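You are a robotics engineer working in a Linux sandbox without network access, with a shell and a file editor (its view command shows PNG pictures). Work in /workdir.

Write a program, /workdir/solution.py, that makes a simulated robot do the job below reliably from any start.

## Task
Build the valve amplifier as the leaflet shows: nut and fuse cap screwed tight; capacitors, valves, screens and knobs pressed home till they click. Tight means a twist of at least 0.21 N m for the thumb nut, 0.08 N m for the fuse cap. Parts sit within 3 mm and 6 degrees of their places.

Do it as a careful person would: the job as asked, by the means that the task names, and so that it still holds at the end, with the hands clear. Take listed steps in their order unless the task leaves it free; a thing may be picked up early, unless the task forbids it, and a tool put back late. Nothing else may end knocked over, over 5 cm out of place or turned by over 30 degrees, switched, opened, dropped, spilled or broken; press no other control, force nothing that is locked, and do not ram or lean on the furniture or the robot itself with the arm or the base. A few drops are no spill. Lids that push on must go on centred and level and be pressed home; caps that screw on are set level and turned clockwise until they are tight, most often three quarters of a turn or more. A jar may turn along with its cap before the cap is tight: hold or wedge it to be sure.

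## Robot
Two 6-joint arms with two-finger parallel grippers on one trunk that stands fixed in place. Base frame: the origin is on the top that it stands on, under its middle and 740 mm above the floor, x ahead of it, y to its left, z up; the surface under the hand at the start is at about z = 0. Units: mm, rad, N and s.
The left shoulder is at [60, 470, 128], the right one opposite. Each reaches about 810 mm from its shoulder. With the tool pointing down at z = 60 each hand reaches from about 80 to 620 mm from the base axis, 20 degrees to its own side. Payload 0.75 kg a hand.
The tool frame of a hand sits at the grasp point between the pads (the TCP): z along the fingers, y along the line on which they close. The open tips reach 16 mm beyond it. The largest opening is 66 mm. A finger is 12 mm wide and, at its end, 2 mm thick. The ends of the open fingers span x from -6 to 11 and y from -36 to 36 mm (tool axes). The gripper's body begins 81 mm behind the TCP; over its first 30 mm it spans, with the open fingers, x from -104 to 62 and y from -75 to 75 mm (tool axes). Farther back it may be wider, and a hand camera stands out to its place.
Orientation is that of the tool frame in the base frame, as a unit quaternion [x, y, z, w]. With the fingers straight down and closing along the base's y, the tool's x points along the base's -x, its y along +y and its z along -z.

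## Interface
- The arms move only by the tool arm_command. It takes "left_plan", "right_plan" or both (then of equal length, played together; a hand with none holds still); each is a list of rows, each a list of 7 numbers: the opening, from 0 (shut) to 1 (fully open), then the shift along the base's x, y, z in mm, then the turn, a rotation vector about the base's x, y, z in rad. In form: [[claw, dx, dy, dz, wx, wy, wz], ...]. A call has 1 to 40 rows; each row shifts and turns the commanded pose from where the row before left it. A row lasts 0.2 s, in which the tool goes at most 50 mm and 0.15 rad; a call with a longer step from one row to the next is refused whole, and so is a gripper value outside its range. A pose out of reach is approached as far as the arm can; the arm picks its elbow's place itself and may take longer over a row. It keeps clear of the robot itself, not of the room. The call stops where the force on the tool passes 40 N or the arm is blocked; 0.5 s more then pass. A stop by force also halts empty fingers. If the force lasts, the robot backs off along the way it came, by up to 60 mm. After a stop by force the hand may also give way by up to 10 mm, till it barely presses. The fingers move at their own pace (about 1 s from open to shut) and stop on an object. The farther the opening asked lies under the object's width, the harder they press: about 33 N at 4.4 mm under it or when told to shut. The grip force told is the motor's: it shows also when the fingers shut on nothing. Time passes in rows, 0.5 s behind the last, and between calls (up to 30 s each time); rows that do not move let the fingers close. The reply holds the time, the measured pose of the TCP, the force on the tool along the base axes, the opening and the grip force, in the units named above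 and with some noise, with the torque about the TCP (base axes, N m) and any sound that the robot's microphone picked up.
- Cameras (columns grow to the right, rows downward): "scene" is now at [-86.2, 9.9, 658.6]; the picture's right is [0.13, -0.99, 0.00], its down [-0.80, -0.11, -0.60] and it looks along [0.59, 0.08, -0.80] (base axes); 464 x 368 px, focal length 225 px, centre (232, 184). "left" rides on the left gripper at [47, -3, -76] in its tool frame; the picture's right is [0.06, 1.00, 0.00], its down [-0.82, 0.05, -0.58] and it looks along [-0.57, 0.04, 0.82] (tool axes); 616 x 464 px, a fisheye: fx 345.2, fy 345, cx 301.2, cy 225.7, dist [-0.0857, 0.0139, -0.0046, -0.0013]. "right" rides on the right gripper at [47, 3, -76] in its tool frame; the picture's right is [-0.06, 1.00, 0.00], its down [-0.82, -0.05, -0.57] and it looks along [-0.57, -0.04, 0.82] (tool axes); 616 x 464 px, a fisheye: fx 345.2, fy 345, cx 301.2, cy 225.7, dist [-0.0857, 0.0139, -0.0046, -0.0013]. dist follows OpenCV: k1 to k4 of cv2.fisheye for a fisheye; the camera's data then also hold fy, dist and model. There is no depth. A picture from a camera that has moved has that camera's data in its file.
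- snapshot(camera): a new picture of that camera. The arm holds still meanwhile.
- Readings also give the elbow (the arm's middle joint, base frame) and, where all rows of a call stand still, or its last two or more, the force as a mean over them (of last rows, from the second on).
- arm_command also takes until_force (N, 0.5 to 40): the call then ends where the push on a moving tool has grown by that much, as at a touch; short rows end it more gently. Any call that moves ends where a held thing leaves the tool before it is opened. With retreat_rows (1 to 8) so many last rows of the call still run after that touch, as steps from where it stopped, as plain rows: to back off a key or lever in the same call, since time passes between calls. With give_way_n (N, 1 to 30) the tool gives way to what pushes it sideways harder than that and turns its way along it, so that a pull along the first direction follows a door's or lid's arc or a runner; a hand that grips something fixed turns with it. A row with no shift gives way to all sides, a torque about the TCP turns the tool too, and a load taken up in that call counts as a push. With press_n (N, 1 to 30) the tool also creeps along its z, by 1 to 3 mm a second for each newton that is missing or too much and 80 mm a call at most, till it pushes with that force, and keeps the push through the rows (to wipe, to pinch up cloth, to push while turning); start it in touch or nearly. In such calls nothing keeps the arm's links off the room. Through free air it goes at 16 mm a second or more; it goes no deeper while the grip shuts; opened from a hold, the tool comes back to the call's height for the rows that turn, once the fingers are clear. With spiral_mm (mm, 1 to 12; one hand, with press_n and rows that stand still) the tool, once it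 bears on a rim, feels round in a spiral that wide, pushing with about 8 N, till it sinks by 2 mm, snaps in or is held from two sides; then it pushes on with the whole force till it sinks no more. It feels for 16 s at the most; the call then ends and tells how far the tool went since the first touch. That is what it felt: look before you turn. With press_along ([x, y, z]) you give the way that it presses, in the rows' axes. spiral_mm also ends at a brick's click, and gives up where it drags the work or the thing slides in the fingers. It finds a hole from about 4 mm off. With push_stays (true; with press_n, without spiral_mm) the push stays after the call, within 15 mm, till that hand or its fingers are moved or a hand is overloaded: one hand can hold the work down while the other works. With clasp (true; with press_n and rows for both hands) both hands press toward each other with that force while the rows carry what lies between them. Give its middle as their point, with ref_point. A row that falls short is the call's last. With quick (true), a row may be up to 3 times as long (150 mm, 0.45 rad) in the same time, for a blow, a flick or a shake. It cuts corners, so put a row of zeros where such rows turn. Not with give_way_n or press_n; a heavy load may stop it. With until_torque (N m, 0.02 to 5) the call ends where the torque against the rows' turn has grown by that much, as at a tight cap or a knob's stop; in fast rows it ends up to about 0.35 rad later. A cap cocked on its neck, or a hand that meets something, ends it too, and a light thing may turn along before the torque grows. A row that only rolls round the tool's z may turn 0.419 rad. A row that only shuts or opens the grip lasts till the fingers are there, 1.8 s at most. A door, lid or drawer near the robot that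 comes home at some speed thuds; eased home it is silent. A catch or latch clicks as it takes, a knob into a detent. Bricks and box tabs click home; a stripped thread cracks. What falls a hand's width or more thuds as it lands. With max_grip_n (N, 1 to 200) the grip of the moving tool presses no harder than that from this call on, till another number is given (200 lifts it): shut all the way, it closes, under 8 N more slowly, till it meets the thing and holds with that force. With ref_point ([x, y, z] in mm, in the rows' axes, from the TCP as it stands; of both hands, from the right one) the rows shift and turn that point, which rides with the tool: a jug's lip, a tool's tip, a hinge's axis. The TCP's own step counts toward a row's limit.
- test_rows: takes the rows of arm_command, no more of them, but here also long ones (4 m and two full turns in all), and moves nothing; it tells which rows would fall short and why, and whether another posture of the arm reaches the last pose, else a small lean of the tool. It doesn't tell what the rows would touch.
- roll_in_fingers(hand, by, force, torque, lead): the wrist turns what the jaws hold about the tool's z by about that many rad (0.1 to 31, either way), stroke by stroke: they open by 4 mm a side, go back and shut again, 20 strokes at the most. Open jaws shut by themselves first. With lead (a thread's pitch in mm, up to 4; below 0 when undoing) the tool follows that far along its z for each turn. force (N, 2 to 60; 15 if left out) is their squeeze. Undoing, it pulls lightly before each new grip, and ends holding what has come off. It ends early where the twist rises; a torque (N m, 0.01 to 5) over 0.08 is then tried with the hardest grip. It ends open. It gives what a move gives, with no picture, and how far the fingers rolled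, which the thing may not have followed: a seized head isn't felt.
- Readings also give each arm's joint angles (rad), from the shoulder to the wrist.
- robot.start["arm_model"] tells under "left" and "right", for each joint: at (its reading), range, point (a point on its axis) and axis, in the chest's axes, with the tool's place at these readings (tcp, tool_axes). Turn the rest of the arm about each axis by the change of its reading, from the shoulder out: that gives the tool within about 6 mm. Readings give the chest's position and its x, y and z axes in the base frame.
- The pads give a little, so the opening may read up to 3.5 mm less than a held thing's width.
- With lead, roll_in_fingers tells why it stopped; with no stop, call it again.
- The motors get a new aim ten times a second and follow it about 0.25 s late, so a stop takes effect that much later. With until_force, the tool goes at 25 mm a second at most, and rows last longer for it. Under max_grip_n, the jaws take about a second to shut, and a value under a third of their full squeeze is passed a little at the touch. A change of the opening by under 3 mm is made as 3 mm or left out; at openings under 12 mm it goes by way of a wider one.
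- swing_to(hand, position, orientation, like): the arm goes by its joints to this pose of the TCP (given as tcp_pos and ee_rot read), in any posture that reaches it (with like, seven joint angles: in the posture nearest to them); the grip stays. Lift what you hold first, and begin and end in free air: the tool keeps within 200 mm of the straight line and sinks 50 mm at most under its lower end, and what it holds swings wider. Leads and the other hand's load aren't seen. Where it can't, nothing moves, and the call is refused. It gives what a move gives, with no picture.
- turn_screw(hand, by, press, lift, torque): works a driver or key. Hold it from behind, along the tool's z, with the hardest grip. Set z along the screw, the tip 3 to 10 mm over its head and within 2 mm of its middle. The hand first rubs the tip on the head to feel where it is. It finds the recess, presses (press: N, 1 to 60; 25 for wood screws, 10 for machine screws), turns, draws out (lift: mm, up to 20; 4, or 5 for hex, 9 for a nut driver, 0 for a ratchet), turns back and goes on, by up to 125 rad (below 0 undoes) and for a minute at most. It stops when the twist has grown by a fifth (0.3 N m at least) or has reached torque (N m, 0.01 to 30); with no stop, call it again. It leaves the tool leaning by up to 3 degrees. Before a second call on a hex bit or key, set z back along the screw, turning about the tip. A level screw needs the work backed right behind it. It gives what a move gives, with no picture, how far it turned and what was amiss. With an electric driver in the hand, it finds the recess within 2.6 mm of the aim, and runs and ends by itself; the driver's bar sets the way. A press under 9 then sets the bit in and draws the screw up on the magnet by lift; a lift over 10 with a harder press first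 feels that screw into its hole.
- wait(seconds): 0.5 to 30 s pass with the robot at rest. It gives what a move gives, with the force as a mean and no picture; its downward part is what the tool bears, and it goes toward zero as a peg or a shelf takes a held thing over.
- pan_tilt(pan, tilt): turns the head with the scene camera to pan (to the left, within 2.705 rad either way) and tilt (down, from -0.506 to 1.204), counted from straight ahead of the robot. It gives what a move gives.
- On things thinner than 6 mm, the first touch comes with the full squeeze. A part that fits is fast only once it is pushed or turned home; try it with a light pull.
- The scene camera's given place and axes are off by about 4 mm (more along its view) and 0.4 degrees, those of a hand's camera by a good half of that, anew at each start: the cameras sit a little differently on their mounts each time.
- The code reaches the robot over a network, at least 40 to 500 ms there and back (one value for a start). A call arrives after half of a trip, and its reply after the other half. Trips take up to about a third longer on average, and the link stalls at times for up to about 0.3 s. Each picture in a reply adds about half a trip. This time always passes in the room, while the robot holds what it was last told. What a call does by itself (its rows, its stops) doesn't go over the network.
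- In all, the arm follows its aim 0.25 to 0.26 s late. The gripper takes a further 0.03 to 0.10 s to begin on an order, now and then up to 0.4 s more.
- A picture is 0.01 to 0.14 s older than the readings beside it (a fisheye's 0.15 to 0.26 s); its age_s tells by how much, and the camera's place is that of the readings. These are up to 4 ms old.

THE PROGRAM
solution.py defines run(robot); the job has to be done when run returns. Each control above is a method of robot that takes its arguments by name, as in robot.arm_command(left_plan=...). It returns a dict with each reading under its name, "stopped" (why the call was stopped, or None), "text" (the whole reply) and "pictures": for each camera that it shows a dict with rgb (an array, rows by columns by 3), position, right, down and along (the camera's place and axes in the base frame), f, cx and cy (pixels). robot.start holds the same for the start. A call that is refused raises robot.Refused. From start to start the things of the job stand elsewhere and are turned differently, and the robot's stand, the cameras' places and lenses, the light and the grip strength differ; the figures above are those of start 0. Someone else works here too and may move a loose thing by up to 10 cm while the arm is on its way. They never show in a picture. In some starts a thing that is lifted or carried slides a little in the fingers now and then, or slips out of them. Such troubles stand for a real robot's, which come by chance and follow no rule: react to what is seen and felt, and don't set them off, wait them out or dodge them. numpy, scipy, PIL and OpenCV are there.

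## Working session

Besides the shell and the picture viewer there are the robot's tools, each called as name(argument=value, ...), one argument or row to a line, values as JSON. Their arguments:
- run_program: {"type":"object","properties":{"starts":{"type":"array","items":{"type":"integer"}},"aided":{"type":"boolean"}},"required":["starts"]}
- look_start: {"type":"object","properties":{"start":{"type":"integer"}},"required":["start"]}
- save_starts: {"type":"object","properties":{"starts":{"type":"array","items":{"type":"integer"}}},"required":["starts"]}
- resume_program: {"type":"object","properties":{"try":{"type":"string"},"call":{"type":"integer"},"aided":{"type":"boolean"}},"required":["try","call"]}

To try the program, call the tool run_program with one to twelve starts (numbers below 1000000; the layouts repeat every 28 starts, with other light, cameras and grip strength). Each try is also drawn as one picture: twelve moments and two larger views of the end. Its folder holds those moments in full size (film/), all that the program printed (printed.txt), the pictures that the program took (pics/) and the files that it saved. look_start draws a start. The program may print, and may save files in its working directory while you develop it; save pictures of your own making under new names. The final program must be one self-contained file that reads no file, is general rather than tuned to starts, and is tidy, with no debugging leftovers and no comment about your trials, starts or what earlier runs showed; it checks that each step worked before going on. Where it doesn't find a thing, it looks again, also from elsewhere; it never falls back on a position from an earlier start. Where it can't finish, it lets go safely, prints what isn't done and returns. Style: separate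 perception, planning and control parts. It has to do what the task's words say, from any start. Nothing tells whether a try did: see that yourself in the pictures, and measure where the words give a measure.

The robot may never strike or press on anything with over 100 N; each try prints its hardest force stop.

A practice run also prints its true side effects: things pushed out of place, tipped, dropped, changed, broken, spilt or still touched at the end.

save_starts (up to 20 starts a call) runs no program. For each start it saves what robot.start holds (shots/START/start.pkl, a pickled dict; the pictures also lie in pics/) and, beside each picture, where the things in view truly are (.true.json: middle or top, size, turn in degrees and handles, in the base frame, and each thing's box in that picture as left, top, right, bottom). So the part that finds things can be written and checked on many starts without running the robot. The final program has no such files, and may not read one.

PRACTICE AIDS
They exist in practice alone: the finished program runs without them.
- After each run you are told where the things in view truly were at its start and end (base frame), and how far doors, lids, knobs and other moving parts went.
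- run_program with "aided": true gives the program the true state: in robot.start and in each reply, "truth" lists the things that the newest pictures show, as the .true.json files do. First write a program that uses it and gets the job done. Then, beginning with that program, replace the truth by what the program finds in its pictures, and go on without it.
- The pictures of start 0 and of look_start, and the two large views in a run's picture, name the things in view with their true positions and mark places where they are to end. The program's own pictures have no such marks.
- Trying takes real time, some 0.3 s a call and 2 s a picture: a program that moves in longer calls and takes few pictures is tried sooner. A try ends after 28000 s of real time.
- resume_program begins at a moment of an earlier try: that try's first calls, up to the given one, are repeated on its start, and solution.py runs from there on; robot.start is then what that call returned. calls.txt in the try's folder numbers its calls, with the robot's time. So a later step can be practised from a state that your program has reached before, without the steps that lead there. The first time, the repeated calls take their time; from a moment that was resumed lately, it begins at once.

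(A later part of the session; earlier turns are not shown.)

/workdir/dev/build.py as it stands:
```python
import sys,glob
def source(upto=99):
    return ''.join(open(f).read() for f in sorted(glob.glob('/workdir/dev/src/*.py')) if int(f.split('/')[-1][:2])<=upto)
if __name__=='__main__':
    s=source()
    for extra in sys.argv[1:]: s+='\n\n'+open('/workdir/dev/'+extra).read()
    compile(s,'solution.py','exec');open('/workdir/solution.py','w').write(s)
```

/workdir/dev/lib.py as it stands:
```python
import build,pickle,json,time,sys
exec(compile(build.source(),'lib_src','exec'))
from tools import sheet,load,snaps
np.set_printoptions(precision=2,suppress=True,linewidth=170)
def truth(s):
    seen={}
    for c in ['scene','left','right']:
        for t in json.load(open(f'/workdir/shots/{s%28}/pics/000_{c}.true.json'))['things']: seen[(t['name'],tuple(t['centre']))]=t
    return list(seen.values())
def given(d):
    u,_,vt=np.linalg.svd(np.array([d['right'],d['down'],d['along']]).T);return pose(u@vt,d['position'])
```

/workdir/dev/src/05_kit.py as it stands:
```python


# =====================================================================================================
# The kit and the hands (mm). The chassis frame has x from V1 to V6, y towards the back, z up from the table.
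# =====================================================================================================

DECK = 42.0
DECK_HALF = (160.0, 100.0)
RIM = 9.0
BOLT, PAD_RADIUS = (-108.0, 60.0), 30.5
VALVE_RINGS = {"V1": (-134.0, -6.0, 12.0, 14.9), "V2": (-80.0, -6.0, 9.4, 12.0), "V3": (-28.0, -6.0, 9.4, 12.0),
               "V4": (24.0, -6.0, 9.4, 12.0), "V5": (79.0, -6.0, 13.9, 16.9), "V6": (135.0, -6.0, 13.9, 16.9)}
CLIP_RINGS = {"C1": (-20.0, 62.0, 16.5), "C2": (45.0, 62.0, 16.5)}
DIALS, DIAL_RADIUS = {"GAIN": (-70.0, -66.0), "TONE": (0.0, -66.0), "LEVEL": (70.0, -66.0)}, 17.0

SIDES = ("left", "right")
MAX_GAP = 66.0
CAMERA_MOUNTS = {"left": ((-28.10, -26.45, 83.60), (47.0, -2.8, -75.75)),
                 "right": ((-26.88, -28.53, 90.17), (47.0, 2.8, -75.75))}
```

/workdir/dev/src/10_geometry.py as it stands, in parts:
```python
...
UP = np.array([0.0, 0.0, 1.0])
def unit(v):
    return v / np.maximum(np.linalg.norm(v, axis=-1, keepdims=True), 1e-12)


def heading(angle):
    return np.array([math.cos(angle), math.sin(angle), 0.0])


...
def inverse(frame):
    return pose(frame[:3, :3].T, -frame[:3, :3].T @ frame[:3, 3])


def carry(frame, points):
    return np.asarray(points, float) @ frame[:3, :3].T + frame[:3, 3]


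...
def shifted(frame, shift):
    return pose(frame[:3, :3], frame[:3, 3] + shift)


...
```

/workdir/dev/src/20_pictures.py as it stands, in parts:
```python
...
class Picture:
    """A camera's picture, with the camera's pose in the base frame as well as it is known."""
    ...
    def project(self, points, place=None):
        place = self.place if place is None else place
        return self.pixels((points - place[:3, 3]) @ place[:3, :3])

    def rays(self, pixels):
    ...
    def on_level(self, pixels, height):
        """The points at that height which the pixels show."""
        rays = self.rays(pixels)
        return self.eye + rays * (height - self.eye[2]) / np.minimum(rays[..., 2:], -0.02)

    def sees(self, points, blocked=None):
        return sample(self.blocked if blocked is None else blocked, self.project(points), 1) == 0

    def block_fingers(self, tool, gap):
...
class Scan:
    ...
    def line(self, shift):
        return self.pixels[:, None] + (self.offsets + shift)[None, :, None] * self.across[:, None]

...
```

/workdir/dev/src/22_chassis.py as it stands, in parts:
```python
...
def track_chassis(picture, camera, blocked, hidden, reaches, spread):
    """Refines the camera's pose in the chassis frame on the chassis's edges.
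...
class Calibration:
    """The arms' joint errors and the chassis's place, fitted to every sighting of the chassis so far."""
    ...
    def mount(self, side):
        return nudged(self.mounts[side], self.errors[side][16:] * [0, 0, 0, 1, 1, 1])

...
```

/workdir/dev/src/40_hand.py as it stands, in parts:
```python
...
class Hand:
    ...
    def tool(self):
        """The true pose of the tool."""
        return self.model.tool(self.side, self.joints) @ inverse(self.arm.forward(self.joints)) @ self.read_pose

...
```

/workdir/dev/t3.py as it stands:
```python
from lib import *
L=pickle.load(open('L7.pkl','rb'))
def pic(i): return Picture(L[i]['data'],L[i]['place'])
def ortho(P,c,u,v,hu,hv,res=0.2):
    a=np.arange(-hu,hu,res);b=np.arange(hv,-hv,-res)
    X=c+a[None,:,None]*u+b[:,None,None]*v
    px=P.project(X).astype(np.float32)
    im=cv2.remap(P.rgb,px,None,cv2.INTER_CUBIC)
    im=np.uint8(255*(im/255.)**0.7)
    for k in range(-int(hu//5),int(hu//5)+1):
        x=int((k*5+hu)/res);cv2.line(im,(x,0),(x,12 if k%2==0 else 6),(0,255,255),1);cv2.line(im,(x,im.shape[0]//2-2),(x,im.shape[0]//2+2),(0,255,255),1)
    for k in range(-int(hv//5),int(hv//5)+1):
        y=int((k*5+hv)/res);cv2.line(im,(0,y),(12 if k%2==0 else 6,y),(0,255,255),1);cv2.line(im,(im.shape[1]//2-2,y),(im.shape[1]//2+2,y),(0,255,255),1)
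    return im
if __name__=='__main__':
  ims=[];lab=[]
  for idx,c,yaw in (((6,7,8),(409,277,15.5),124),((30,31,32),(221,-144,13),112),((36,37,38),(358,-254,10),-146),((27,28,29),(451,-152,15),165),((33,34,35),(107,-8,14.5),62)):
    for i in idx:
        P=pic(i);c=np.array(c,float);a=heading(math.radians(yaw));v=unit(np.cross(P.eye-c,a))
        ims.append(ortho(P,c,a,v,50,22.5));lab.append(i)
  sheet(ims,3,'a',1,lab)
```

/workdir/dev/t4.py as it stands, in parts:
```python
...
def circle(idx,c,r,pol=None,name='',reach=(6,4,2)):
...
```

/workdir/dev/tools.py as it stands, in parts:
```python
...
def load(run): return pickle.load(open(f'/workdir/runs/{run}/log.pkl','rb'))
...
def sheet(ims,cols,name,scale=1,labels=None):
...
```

View /workdir/v/a.png

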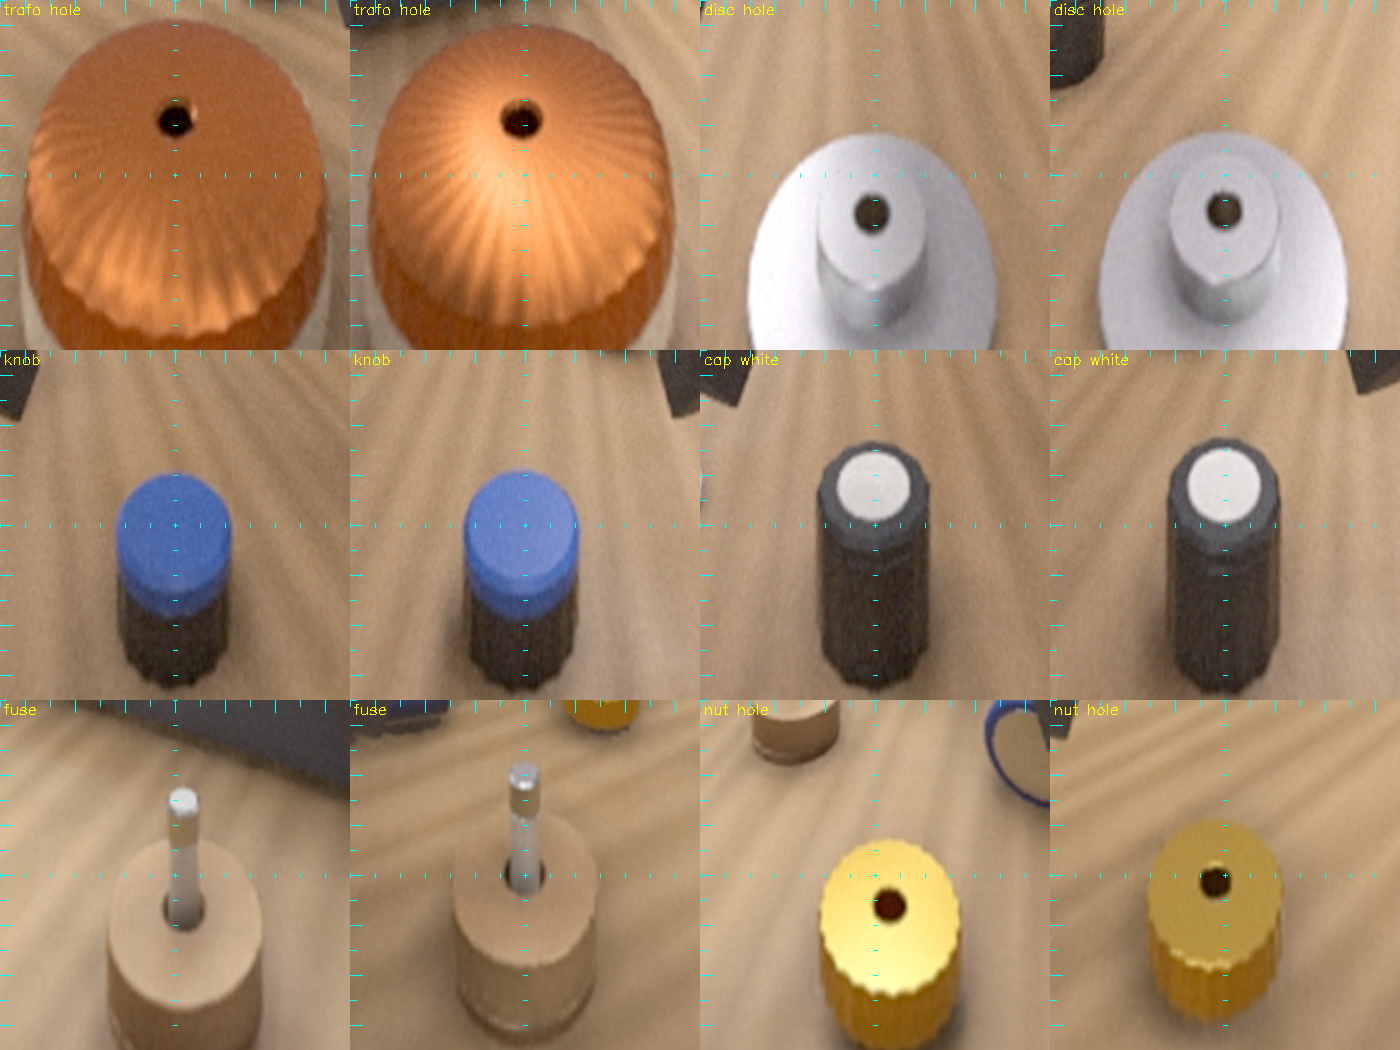

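```bash
cd /workdir/dev; sed -i 's/^DECK = 42.0/DECK = 40.0/' src/05_kit.py
cat > t5.py <<'E'
from t3 import *
import t3
D=load('007_start0')
C=Calibration();C.__dict__.update({k:v for k,v in D['cal'].items() if k!='arms'})
E=[e for e in D['log'] if 'tag' in e]
out=[]
for e in E:
    T=C.tool(e['side'],e['joints']);P=Picture(e['data'],T@C.mount(e['side']));P.block_fingers(T,e['gap'])
    cam=shifted(inverse(C.chassis)@P.place,-2*UP)
    c,I,f=track_chassis(P,cam,P.blocked,[],(8,5,3,2),np.array([3]*3+[.02]*3))
    if f>0.6: P.place=c;out.append(P)
print(len(out))
ims=[];lab=[]
for name,xy in (('fuse',(125,62)),('bolt',BOLT),('dial',(0,-66))):
    c=np.r_[xy,DECK+20];cand=[(abs((P.eye-c)[2])/np.linalg.norm(P.eye-c)+np.linalg.norm(P.eye-c)/500,i) for i,P in enumerate(out) if P.sees(c[None])[0] and P.sees(c[None]-UP*20)[0]]
    for _,i in sorted(cand)[:5]:
        P=out[i];u=unit(np.cross(UP,P.eye-c));ims.append(ortho(P,c,u,UP,30,40));lab.append(f'{name} {i} {np.round(P.eye-c)}')
sheet(ims,5,'a',1,lab)
pickle.dump(out,open('chas.pkl','wb')) if 0 else None
ims=[cv2.imread(f'/workdir/shots/{s}/pics/000_scene.png')[...,::-1] for s in (0,1,2,3,5,6,7,9,10,12,15,25)]
sheet(ims,4,'b',1,[0,1,2,3,5,6,7,9,10,12,15,25])
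E
OMP_NUM_THREADS=1 python3 t5.py
```

```text
19
```

View /workdir/v/a.png

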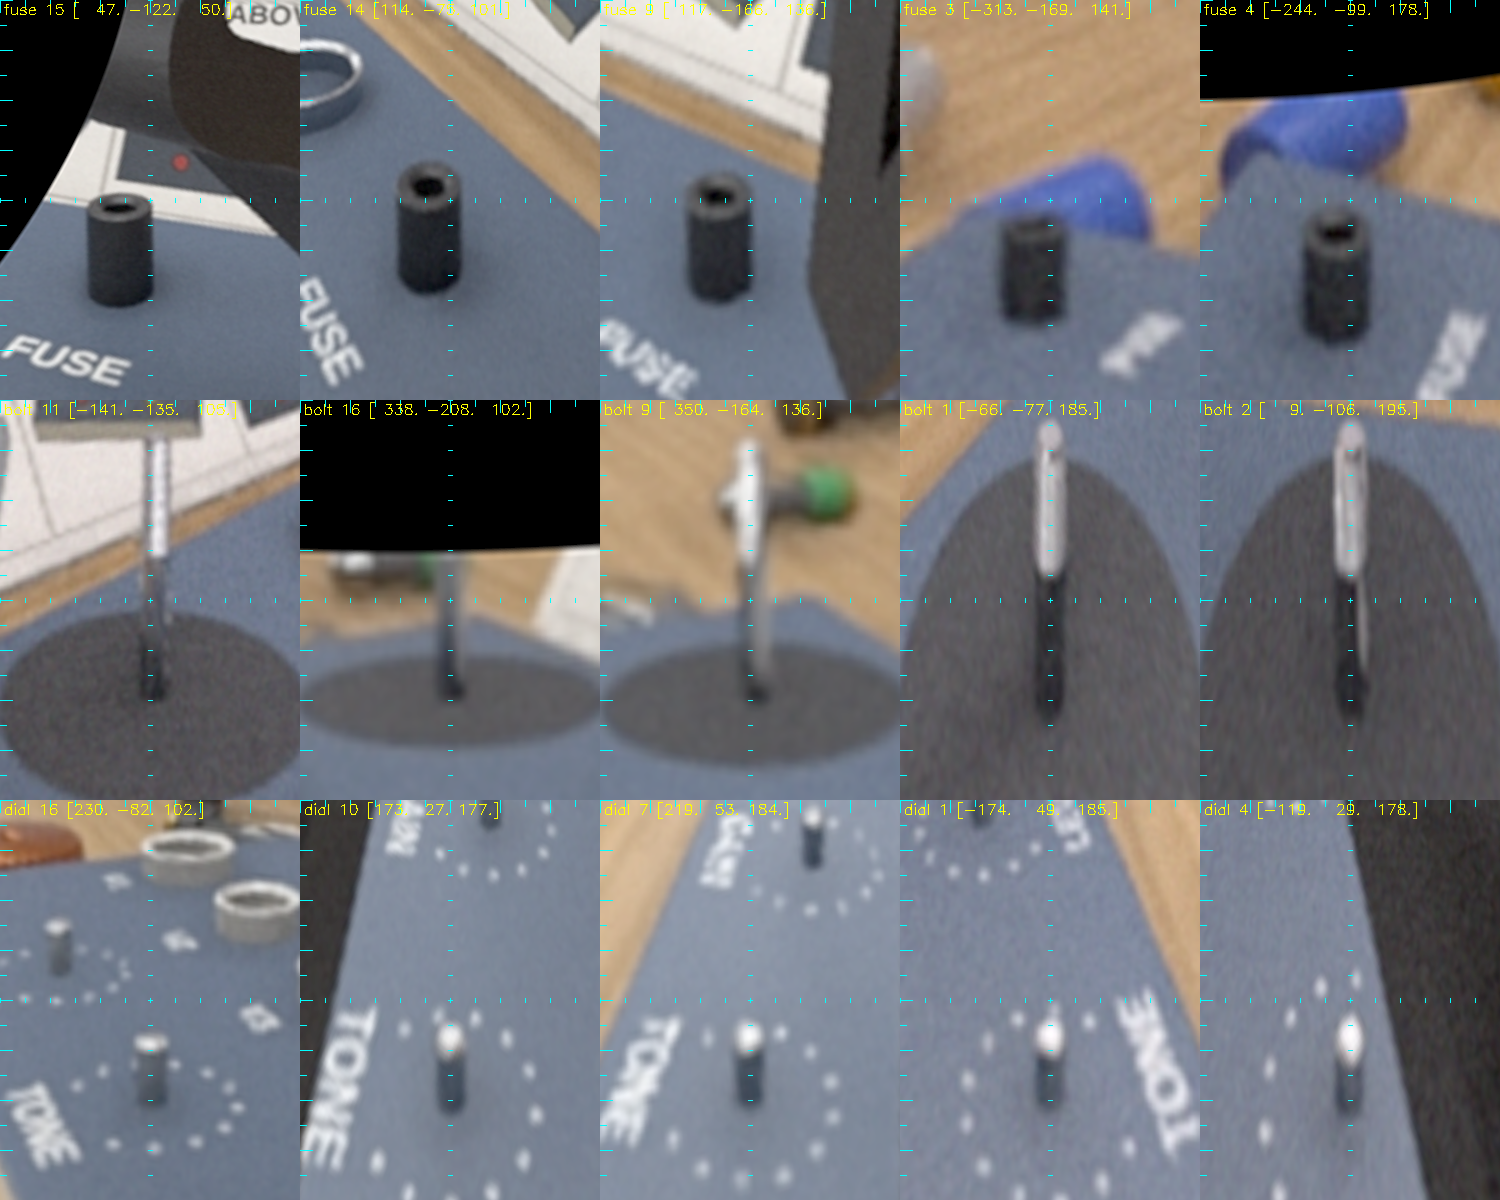

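View /workdir/v/b.png

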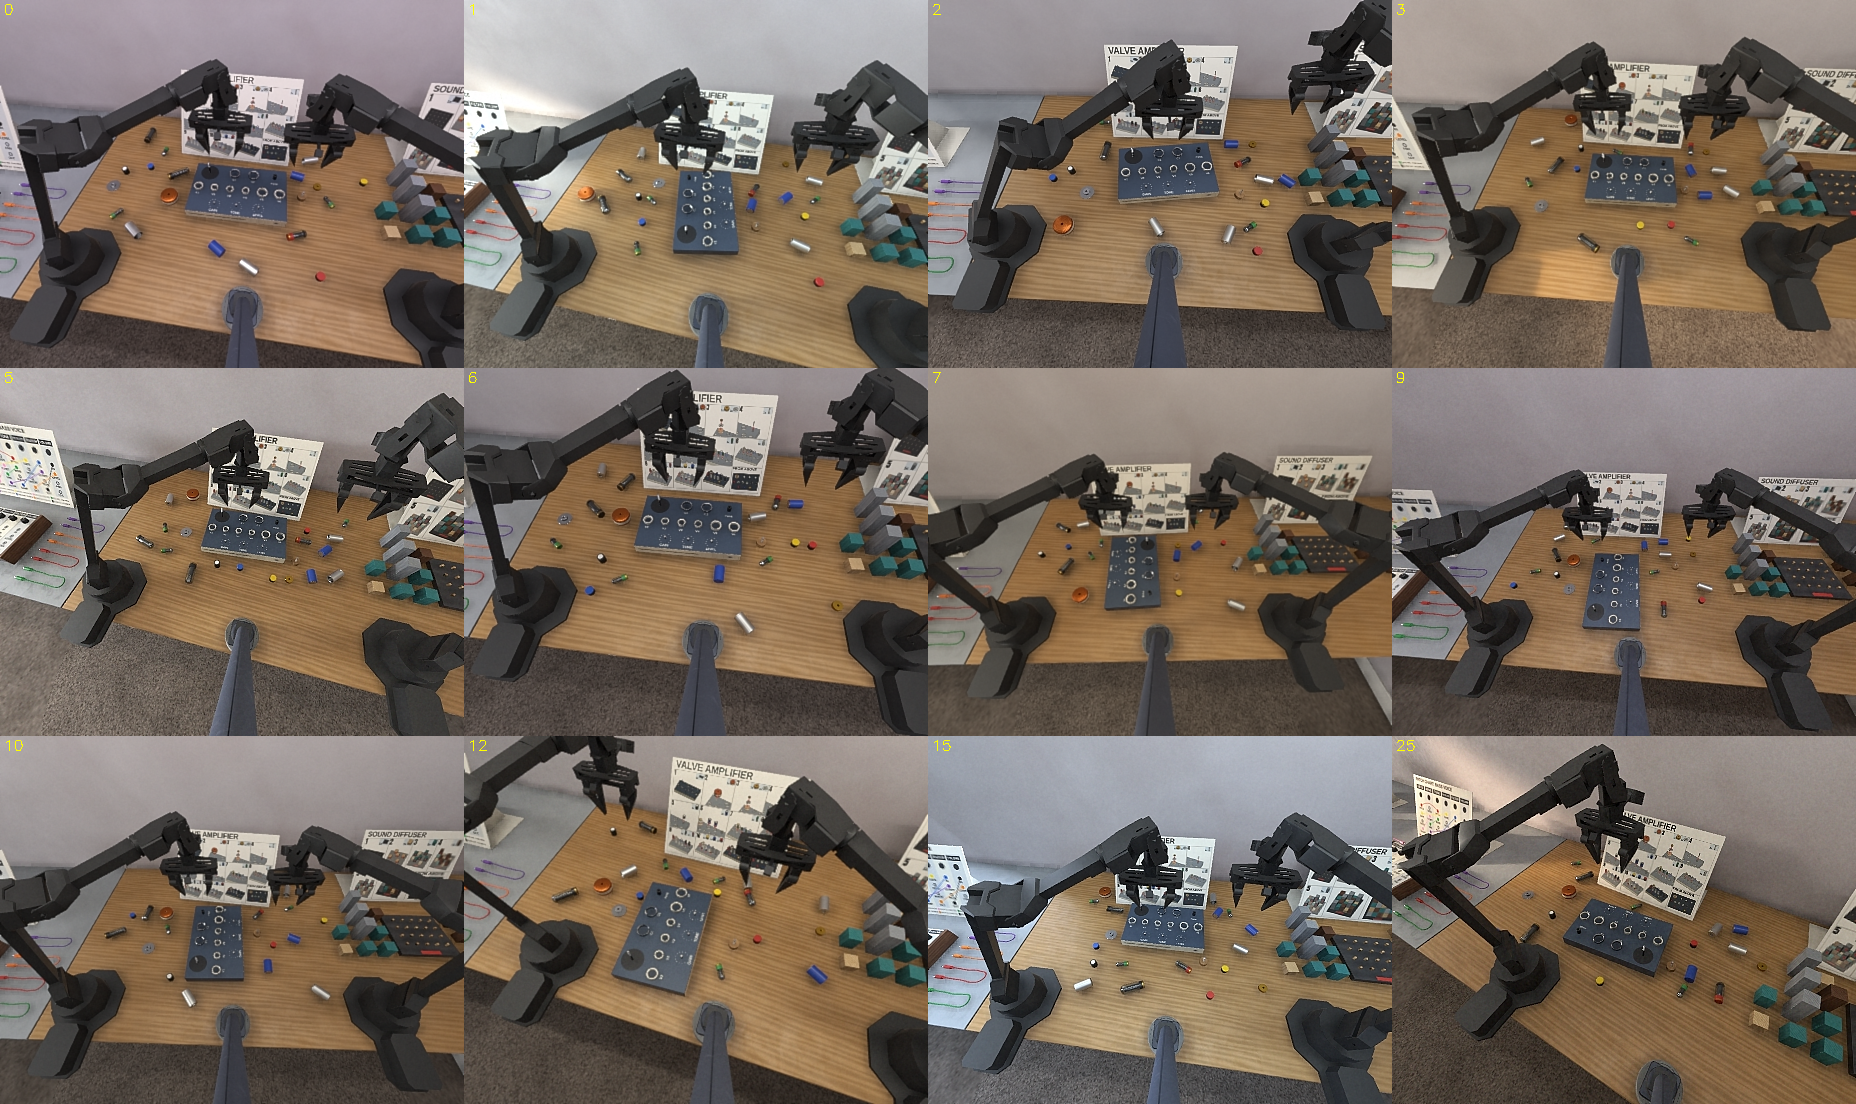

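```bash
cd /workdir/dev; cat > t6.py <<'E'
exec(open('t5.py').read().split('ims=[];lab=[]')[0])
import t4
t4.pic=lambda i:out[i]
t4.circle((15,14,9,4),(118,62,58),3.5,name='hole',reach=(3,2,1.5))
t4.circle((15,14,9,4),(118,62,58),6.5,name='outer',reach=(3,2,1.5))
t4.circle((16,10,7,1),(0,-66,52),3,name='shaft',reach=(2,1.5))
t4.circle((1,2),(-108,60,92),3,name='bolt',reach=(2,1.5))
ims=[];sel=(0,1,2,5,6,7,9,10,12,15,17,25)
for s in sel:
    d=pickle.load(open(f'/workdir/shots/{s}/start.pkl','rb'))['pictures']['scene'];P=Picture(d,given(d))
    xs=np.arange(800,-100,-2.5);ys=np.arange(750,-750,-2.5)
    X=np.stack(np.meshgrid(xs,ys,[0.],indexing='ij'),-1)[:,:,0]
    im=cv2.remap(P.rgb,P.project(X).astype(np.float32),None,cv2.INTER_LINEAR)
    for x in range(0,800,100): cv2.line(im,(0,int((800-x)/2.5)),(600,int((800-x)/2.5)),(0,200,255) if x!=500 else (255,0,0),1) if x in(0,500,600) else None
    for y in (-400,-200,0,200,400,600): cv2.line(im,(int((750-y)/2.5),60),(int((750-y)/2.5),330),(0,200,255),1)
    ims.append(im)
sheet(ims,3,'a',1,sel)
E
OMP_NUM_THREADS=1 python3 t6.py
```

```text
19
hole [117.16  61.69  57.92   2.87] 0.26 163
outer [117.5   61.93  57.92   6.95] 0.39 147
shaft [  0.14 -66.15  52.32   2.49] 0.35 179
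bolt [-107.82   60.3    91.17    2.78] 0.23 68
```

View /workdir/v/a.png

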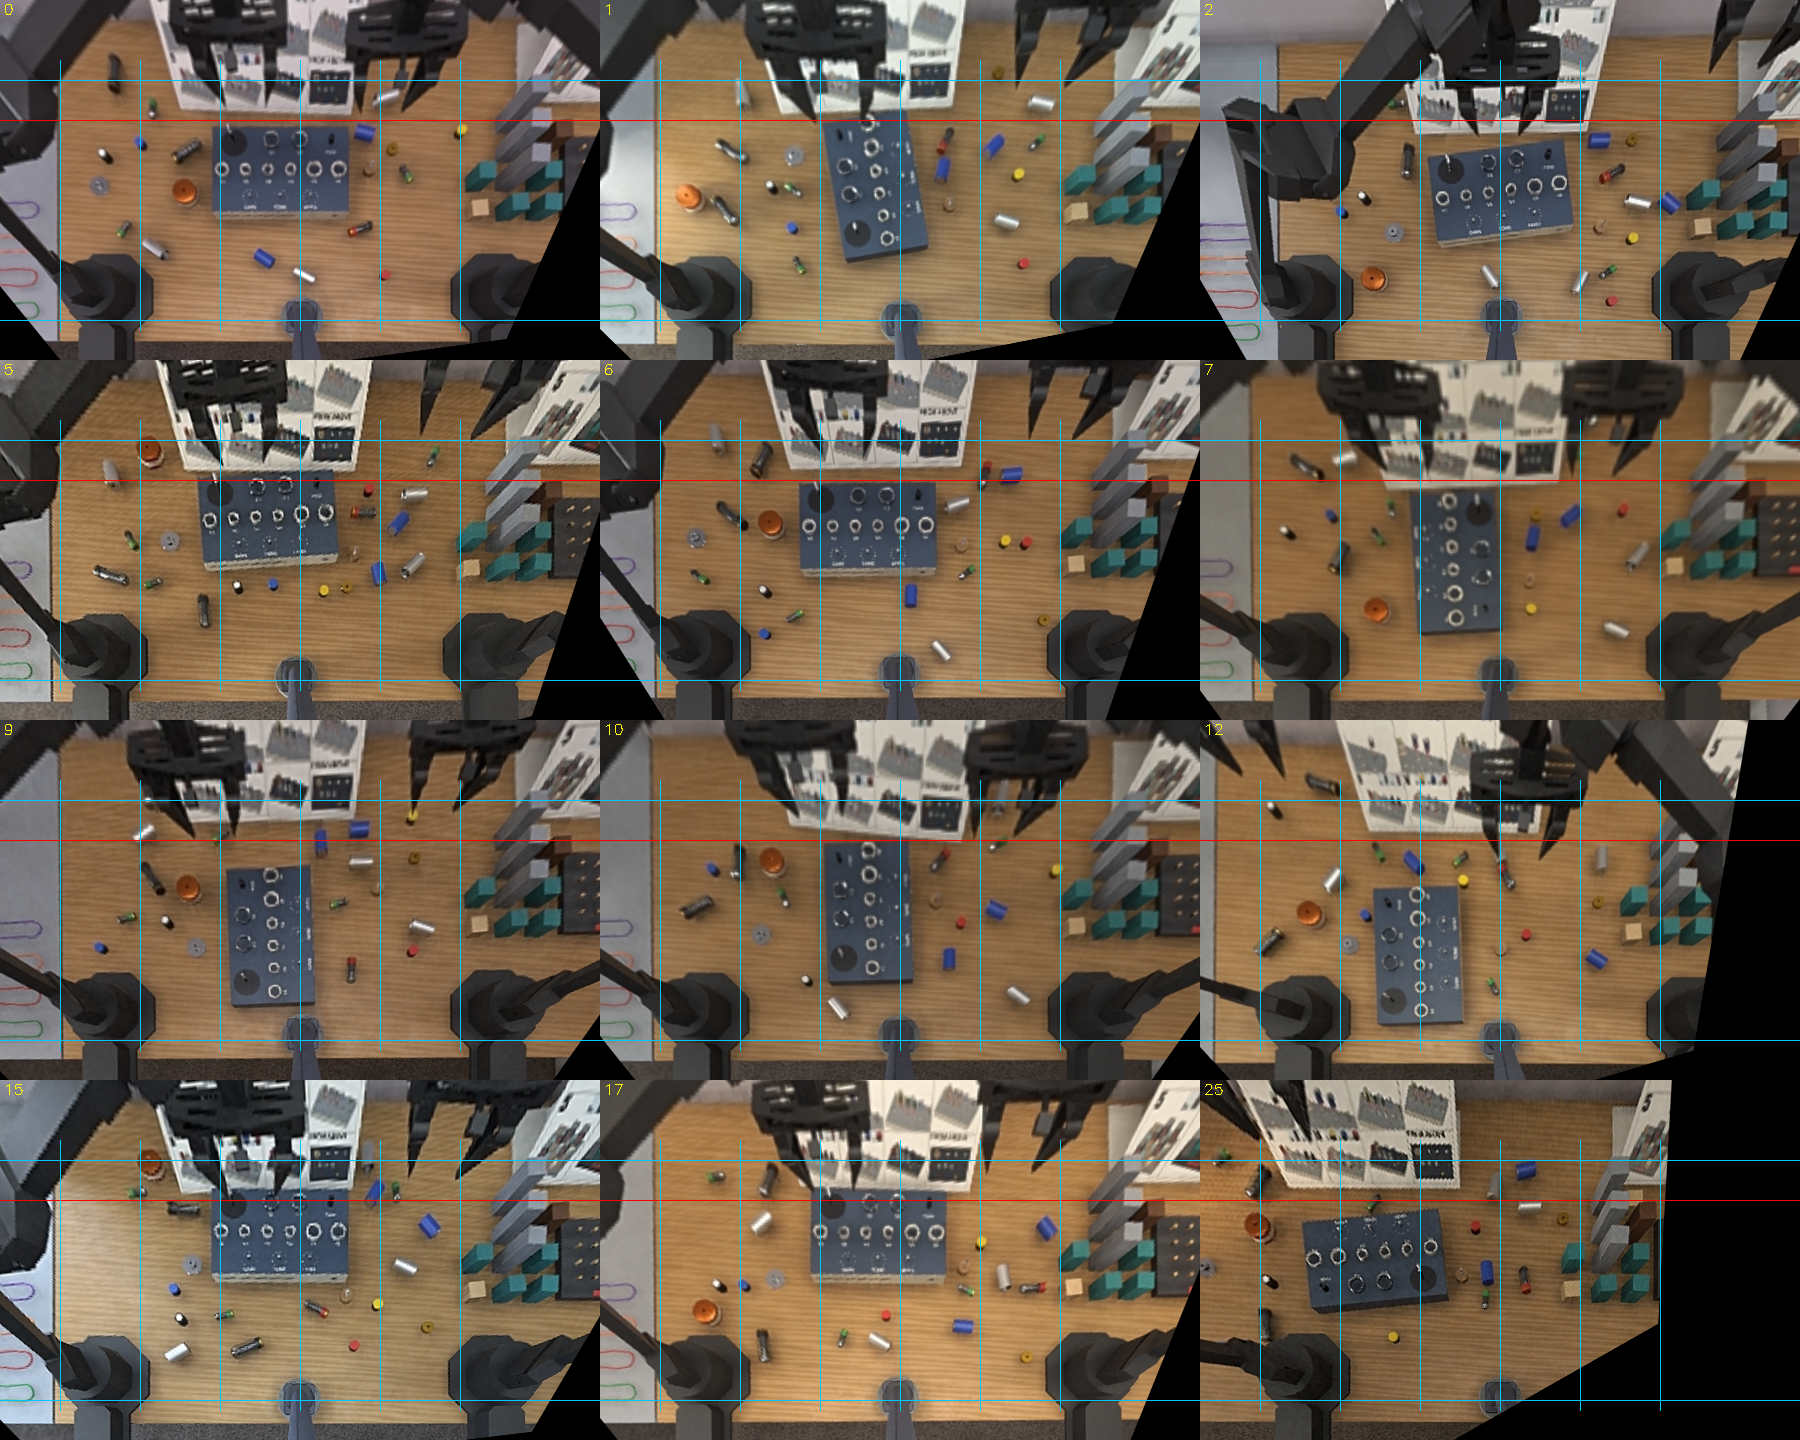

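```bash
cd /workdir/dev; cat > t7.py <<'E'
from t3 import *
ims=[]
for i,ax in ((39,0),(40,1)):
    P=pic(i);T=L[i]['tool']['right'];print(carry(inverse(T),P.eye))
    c=carry(T,[0,0,-90]);im=ortho(P,c,T[:3,ax],-T[:3,2],150,150,0.4)
    for k in range(-150,151,50):
        cv2.line(im,(int((k+150)/.4),0),(int((k+150)/.4),750),(0,120,120),1);cv2.line(im,(0,int((k+140)/.4)),(750,int((k+140)/.4)),(0,120,120),1)
    ims.append(np.uint8(255*(im/255.)**0.7))
sheet(ims,2,'a')
from scipy.optimize import least_squares
for s in (0,2,12,25,9):
    d=pickle.load(open(f'/workdir/shots/{s}/start.pkl','rb'))['pictures']['scene'];P=Picture(d,given(d))
    ims.append(cv2.resize(P.rgb[30:200,150:350],None,fx=3,fy=3,interpolation=cv2.INTER_CUBIC))
D=load('007_start0')
for e in D['log']:
    if e['kind']=='snapshot' and e['args']['camera']=='scene':
        d=e['data'];P=Picture(d,given(d))
sheet([P.rgb],1,'b',3)
def res(x):
    u=heading(x[2]);n=np.cross(u,UP)
    return x
pickle.dump(d,open('scene7.pkl','wb'))
E
OMP_NUM_THREADS=1 python3 t7.py
```

```text
[ -0.72 282.54  -8.34]
[-281.14   -0.87   -8.99]
```

View /workdir/v/a.png

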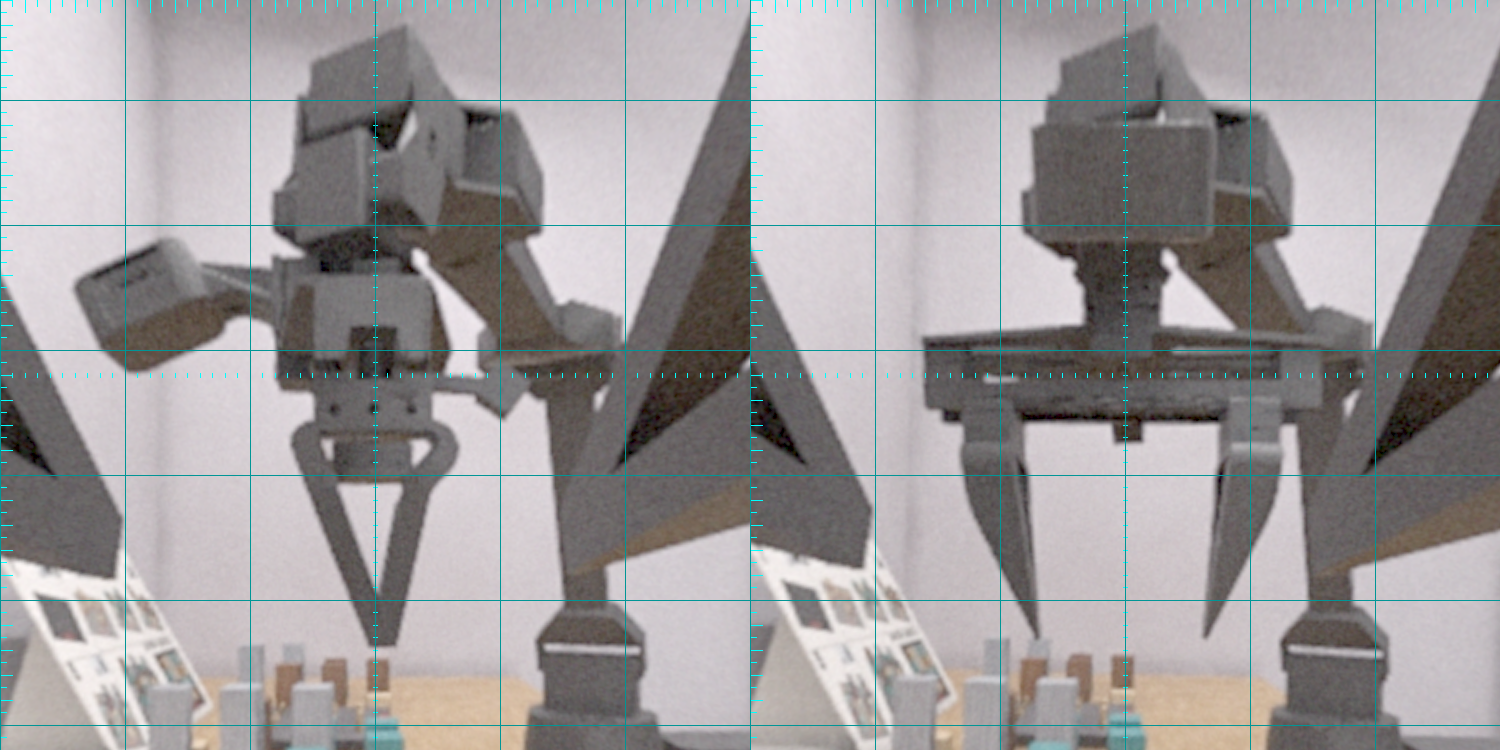

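View /workdir/v/b.png

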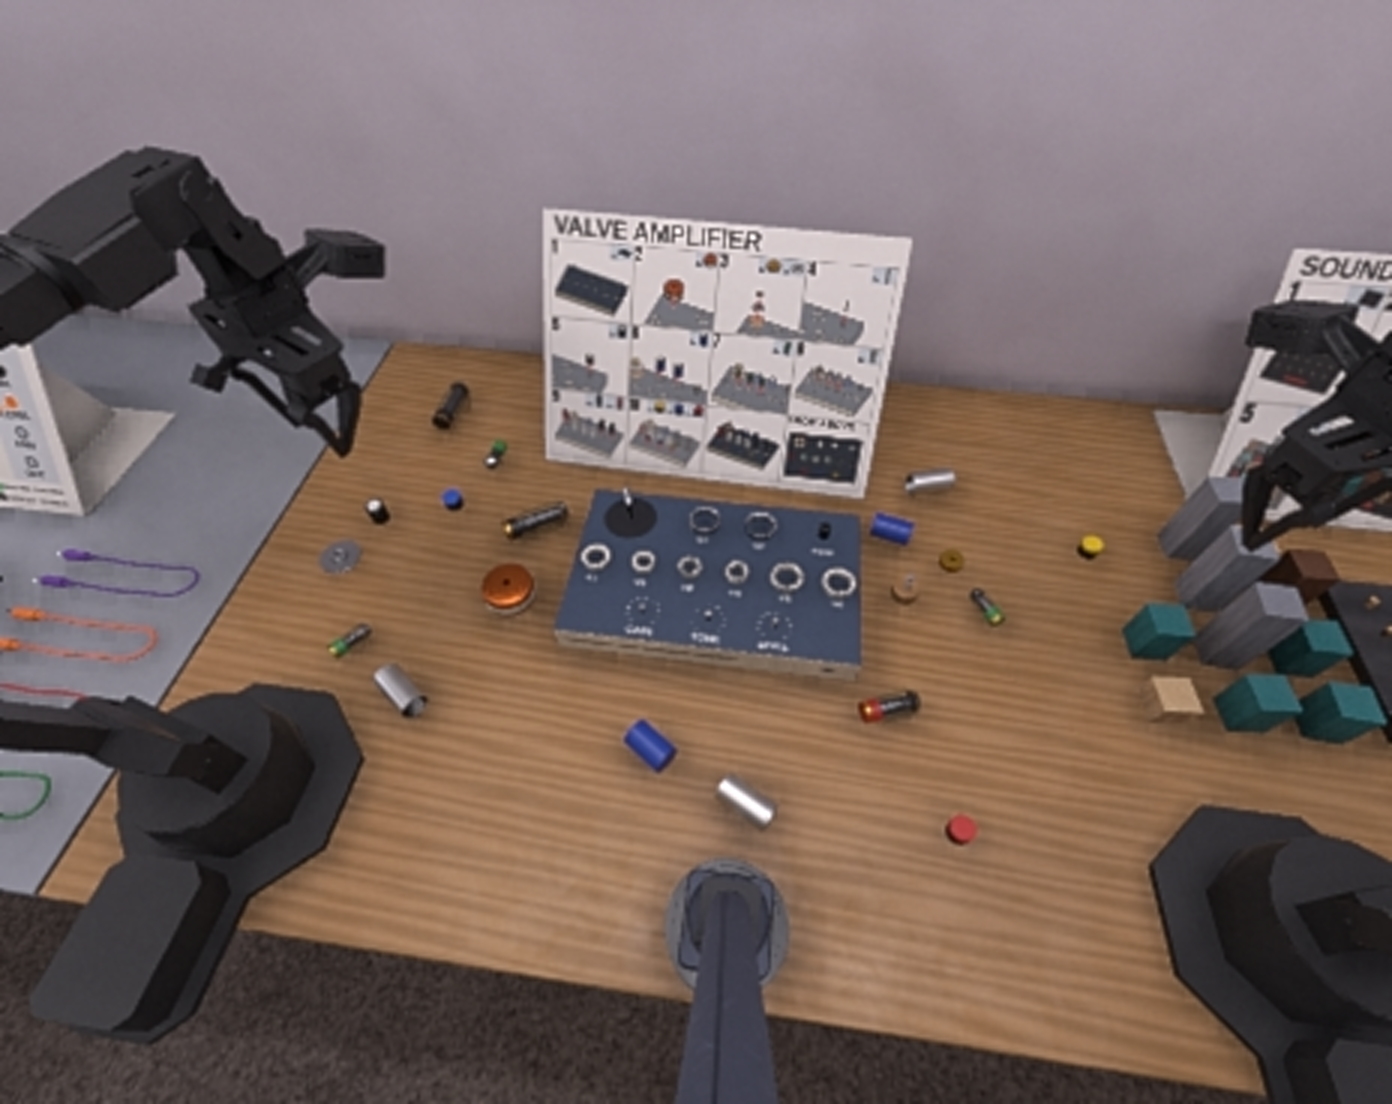

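```bash
cd /workdir/dev; cat > t8.py <<'E'
from lib import *
from scipy.optimize import least_squares
d=pickle.load(open('scene7.pkl','rb'));P=Picture(d,given(d))
px=(np.array([(547,459),(863,497),(544,209),(910,239)])+0.5)/3-0.5
def pts(x):
    f=heading(x[2]);l=np.cross(UP,f);u=f*math.sin(x[5])+UP*math.cos(x[5]);c=np.r_[x[:2],0]
    return np.array([c+l*x[3]/2,c-l*x[3]/2,c+l*x[3]/2+u*x[4],c-l*x[3]/2+u*x[4]])
o=least_squares(lambda x:(P.project(pts(x))-px).ravel(),[520,80,0,440,300,0.4]);print(o.x,np.degrees(o.x[5]),o.fun,pts(o.x))
for foot,top in (((1175,553),(1232,505)),((1195,607),(1245,563)),((1212,665),(1268,620)),((1135,658),(1160,632))):
    F=P.on_level(np.array(foot)/3,0);r=P.rays(np.array(top)/3);t=np.linalg.norm((F-P.eye)[:2])/np.linalg.norm(r[:2]);print(F,P.eye+t*r)
print(P.on_level(np.array([[665,930],[790,930],[728,860],[360,760],[1150,870],[392,343],[900,385]])/3,0))
E
OMP_NUM_THREADS=1 python3 t8.py
```

```text
[522.53  86.01  -0.03 423.07 303.46   0.53] 30.140812445879092 [-0.11  0.12 -0.19 -0.16  0.08  0.03  0.18  0.  ] [[ 527.91  297.48    0.  ]
 [ 517.14 -125.46    0.  ]
 [ 680.23  293.6   262.43]
 [ 669.47 -129.33  262.43]]
[ 474.07 -501.47    0.  ] [ 468.81 -507.17   96.31]
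[ 396.53 -502.14    0.  ] [ 396.17 -502.47   87.  ]
[ 321.71 -497.98    0.  ] [ 323.2  -496.78   91.63]
[ 319.47 -417.64    0.  ] [ 321.15 -416.03   53.18]
[[  -5.5    47.53    0.  ]
 [   8.74  -58.78    0.  ]
 [  57.28   -0.19    0.  ]
 [ 100.51  370.02    0.  ]
 [  99.36 -377.52    0.  ]
 [ 741.66  604.43    0.  ]
 [ 745.43 -184.98    0.  ]]
```

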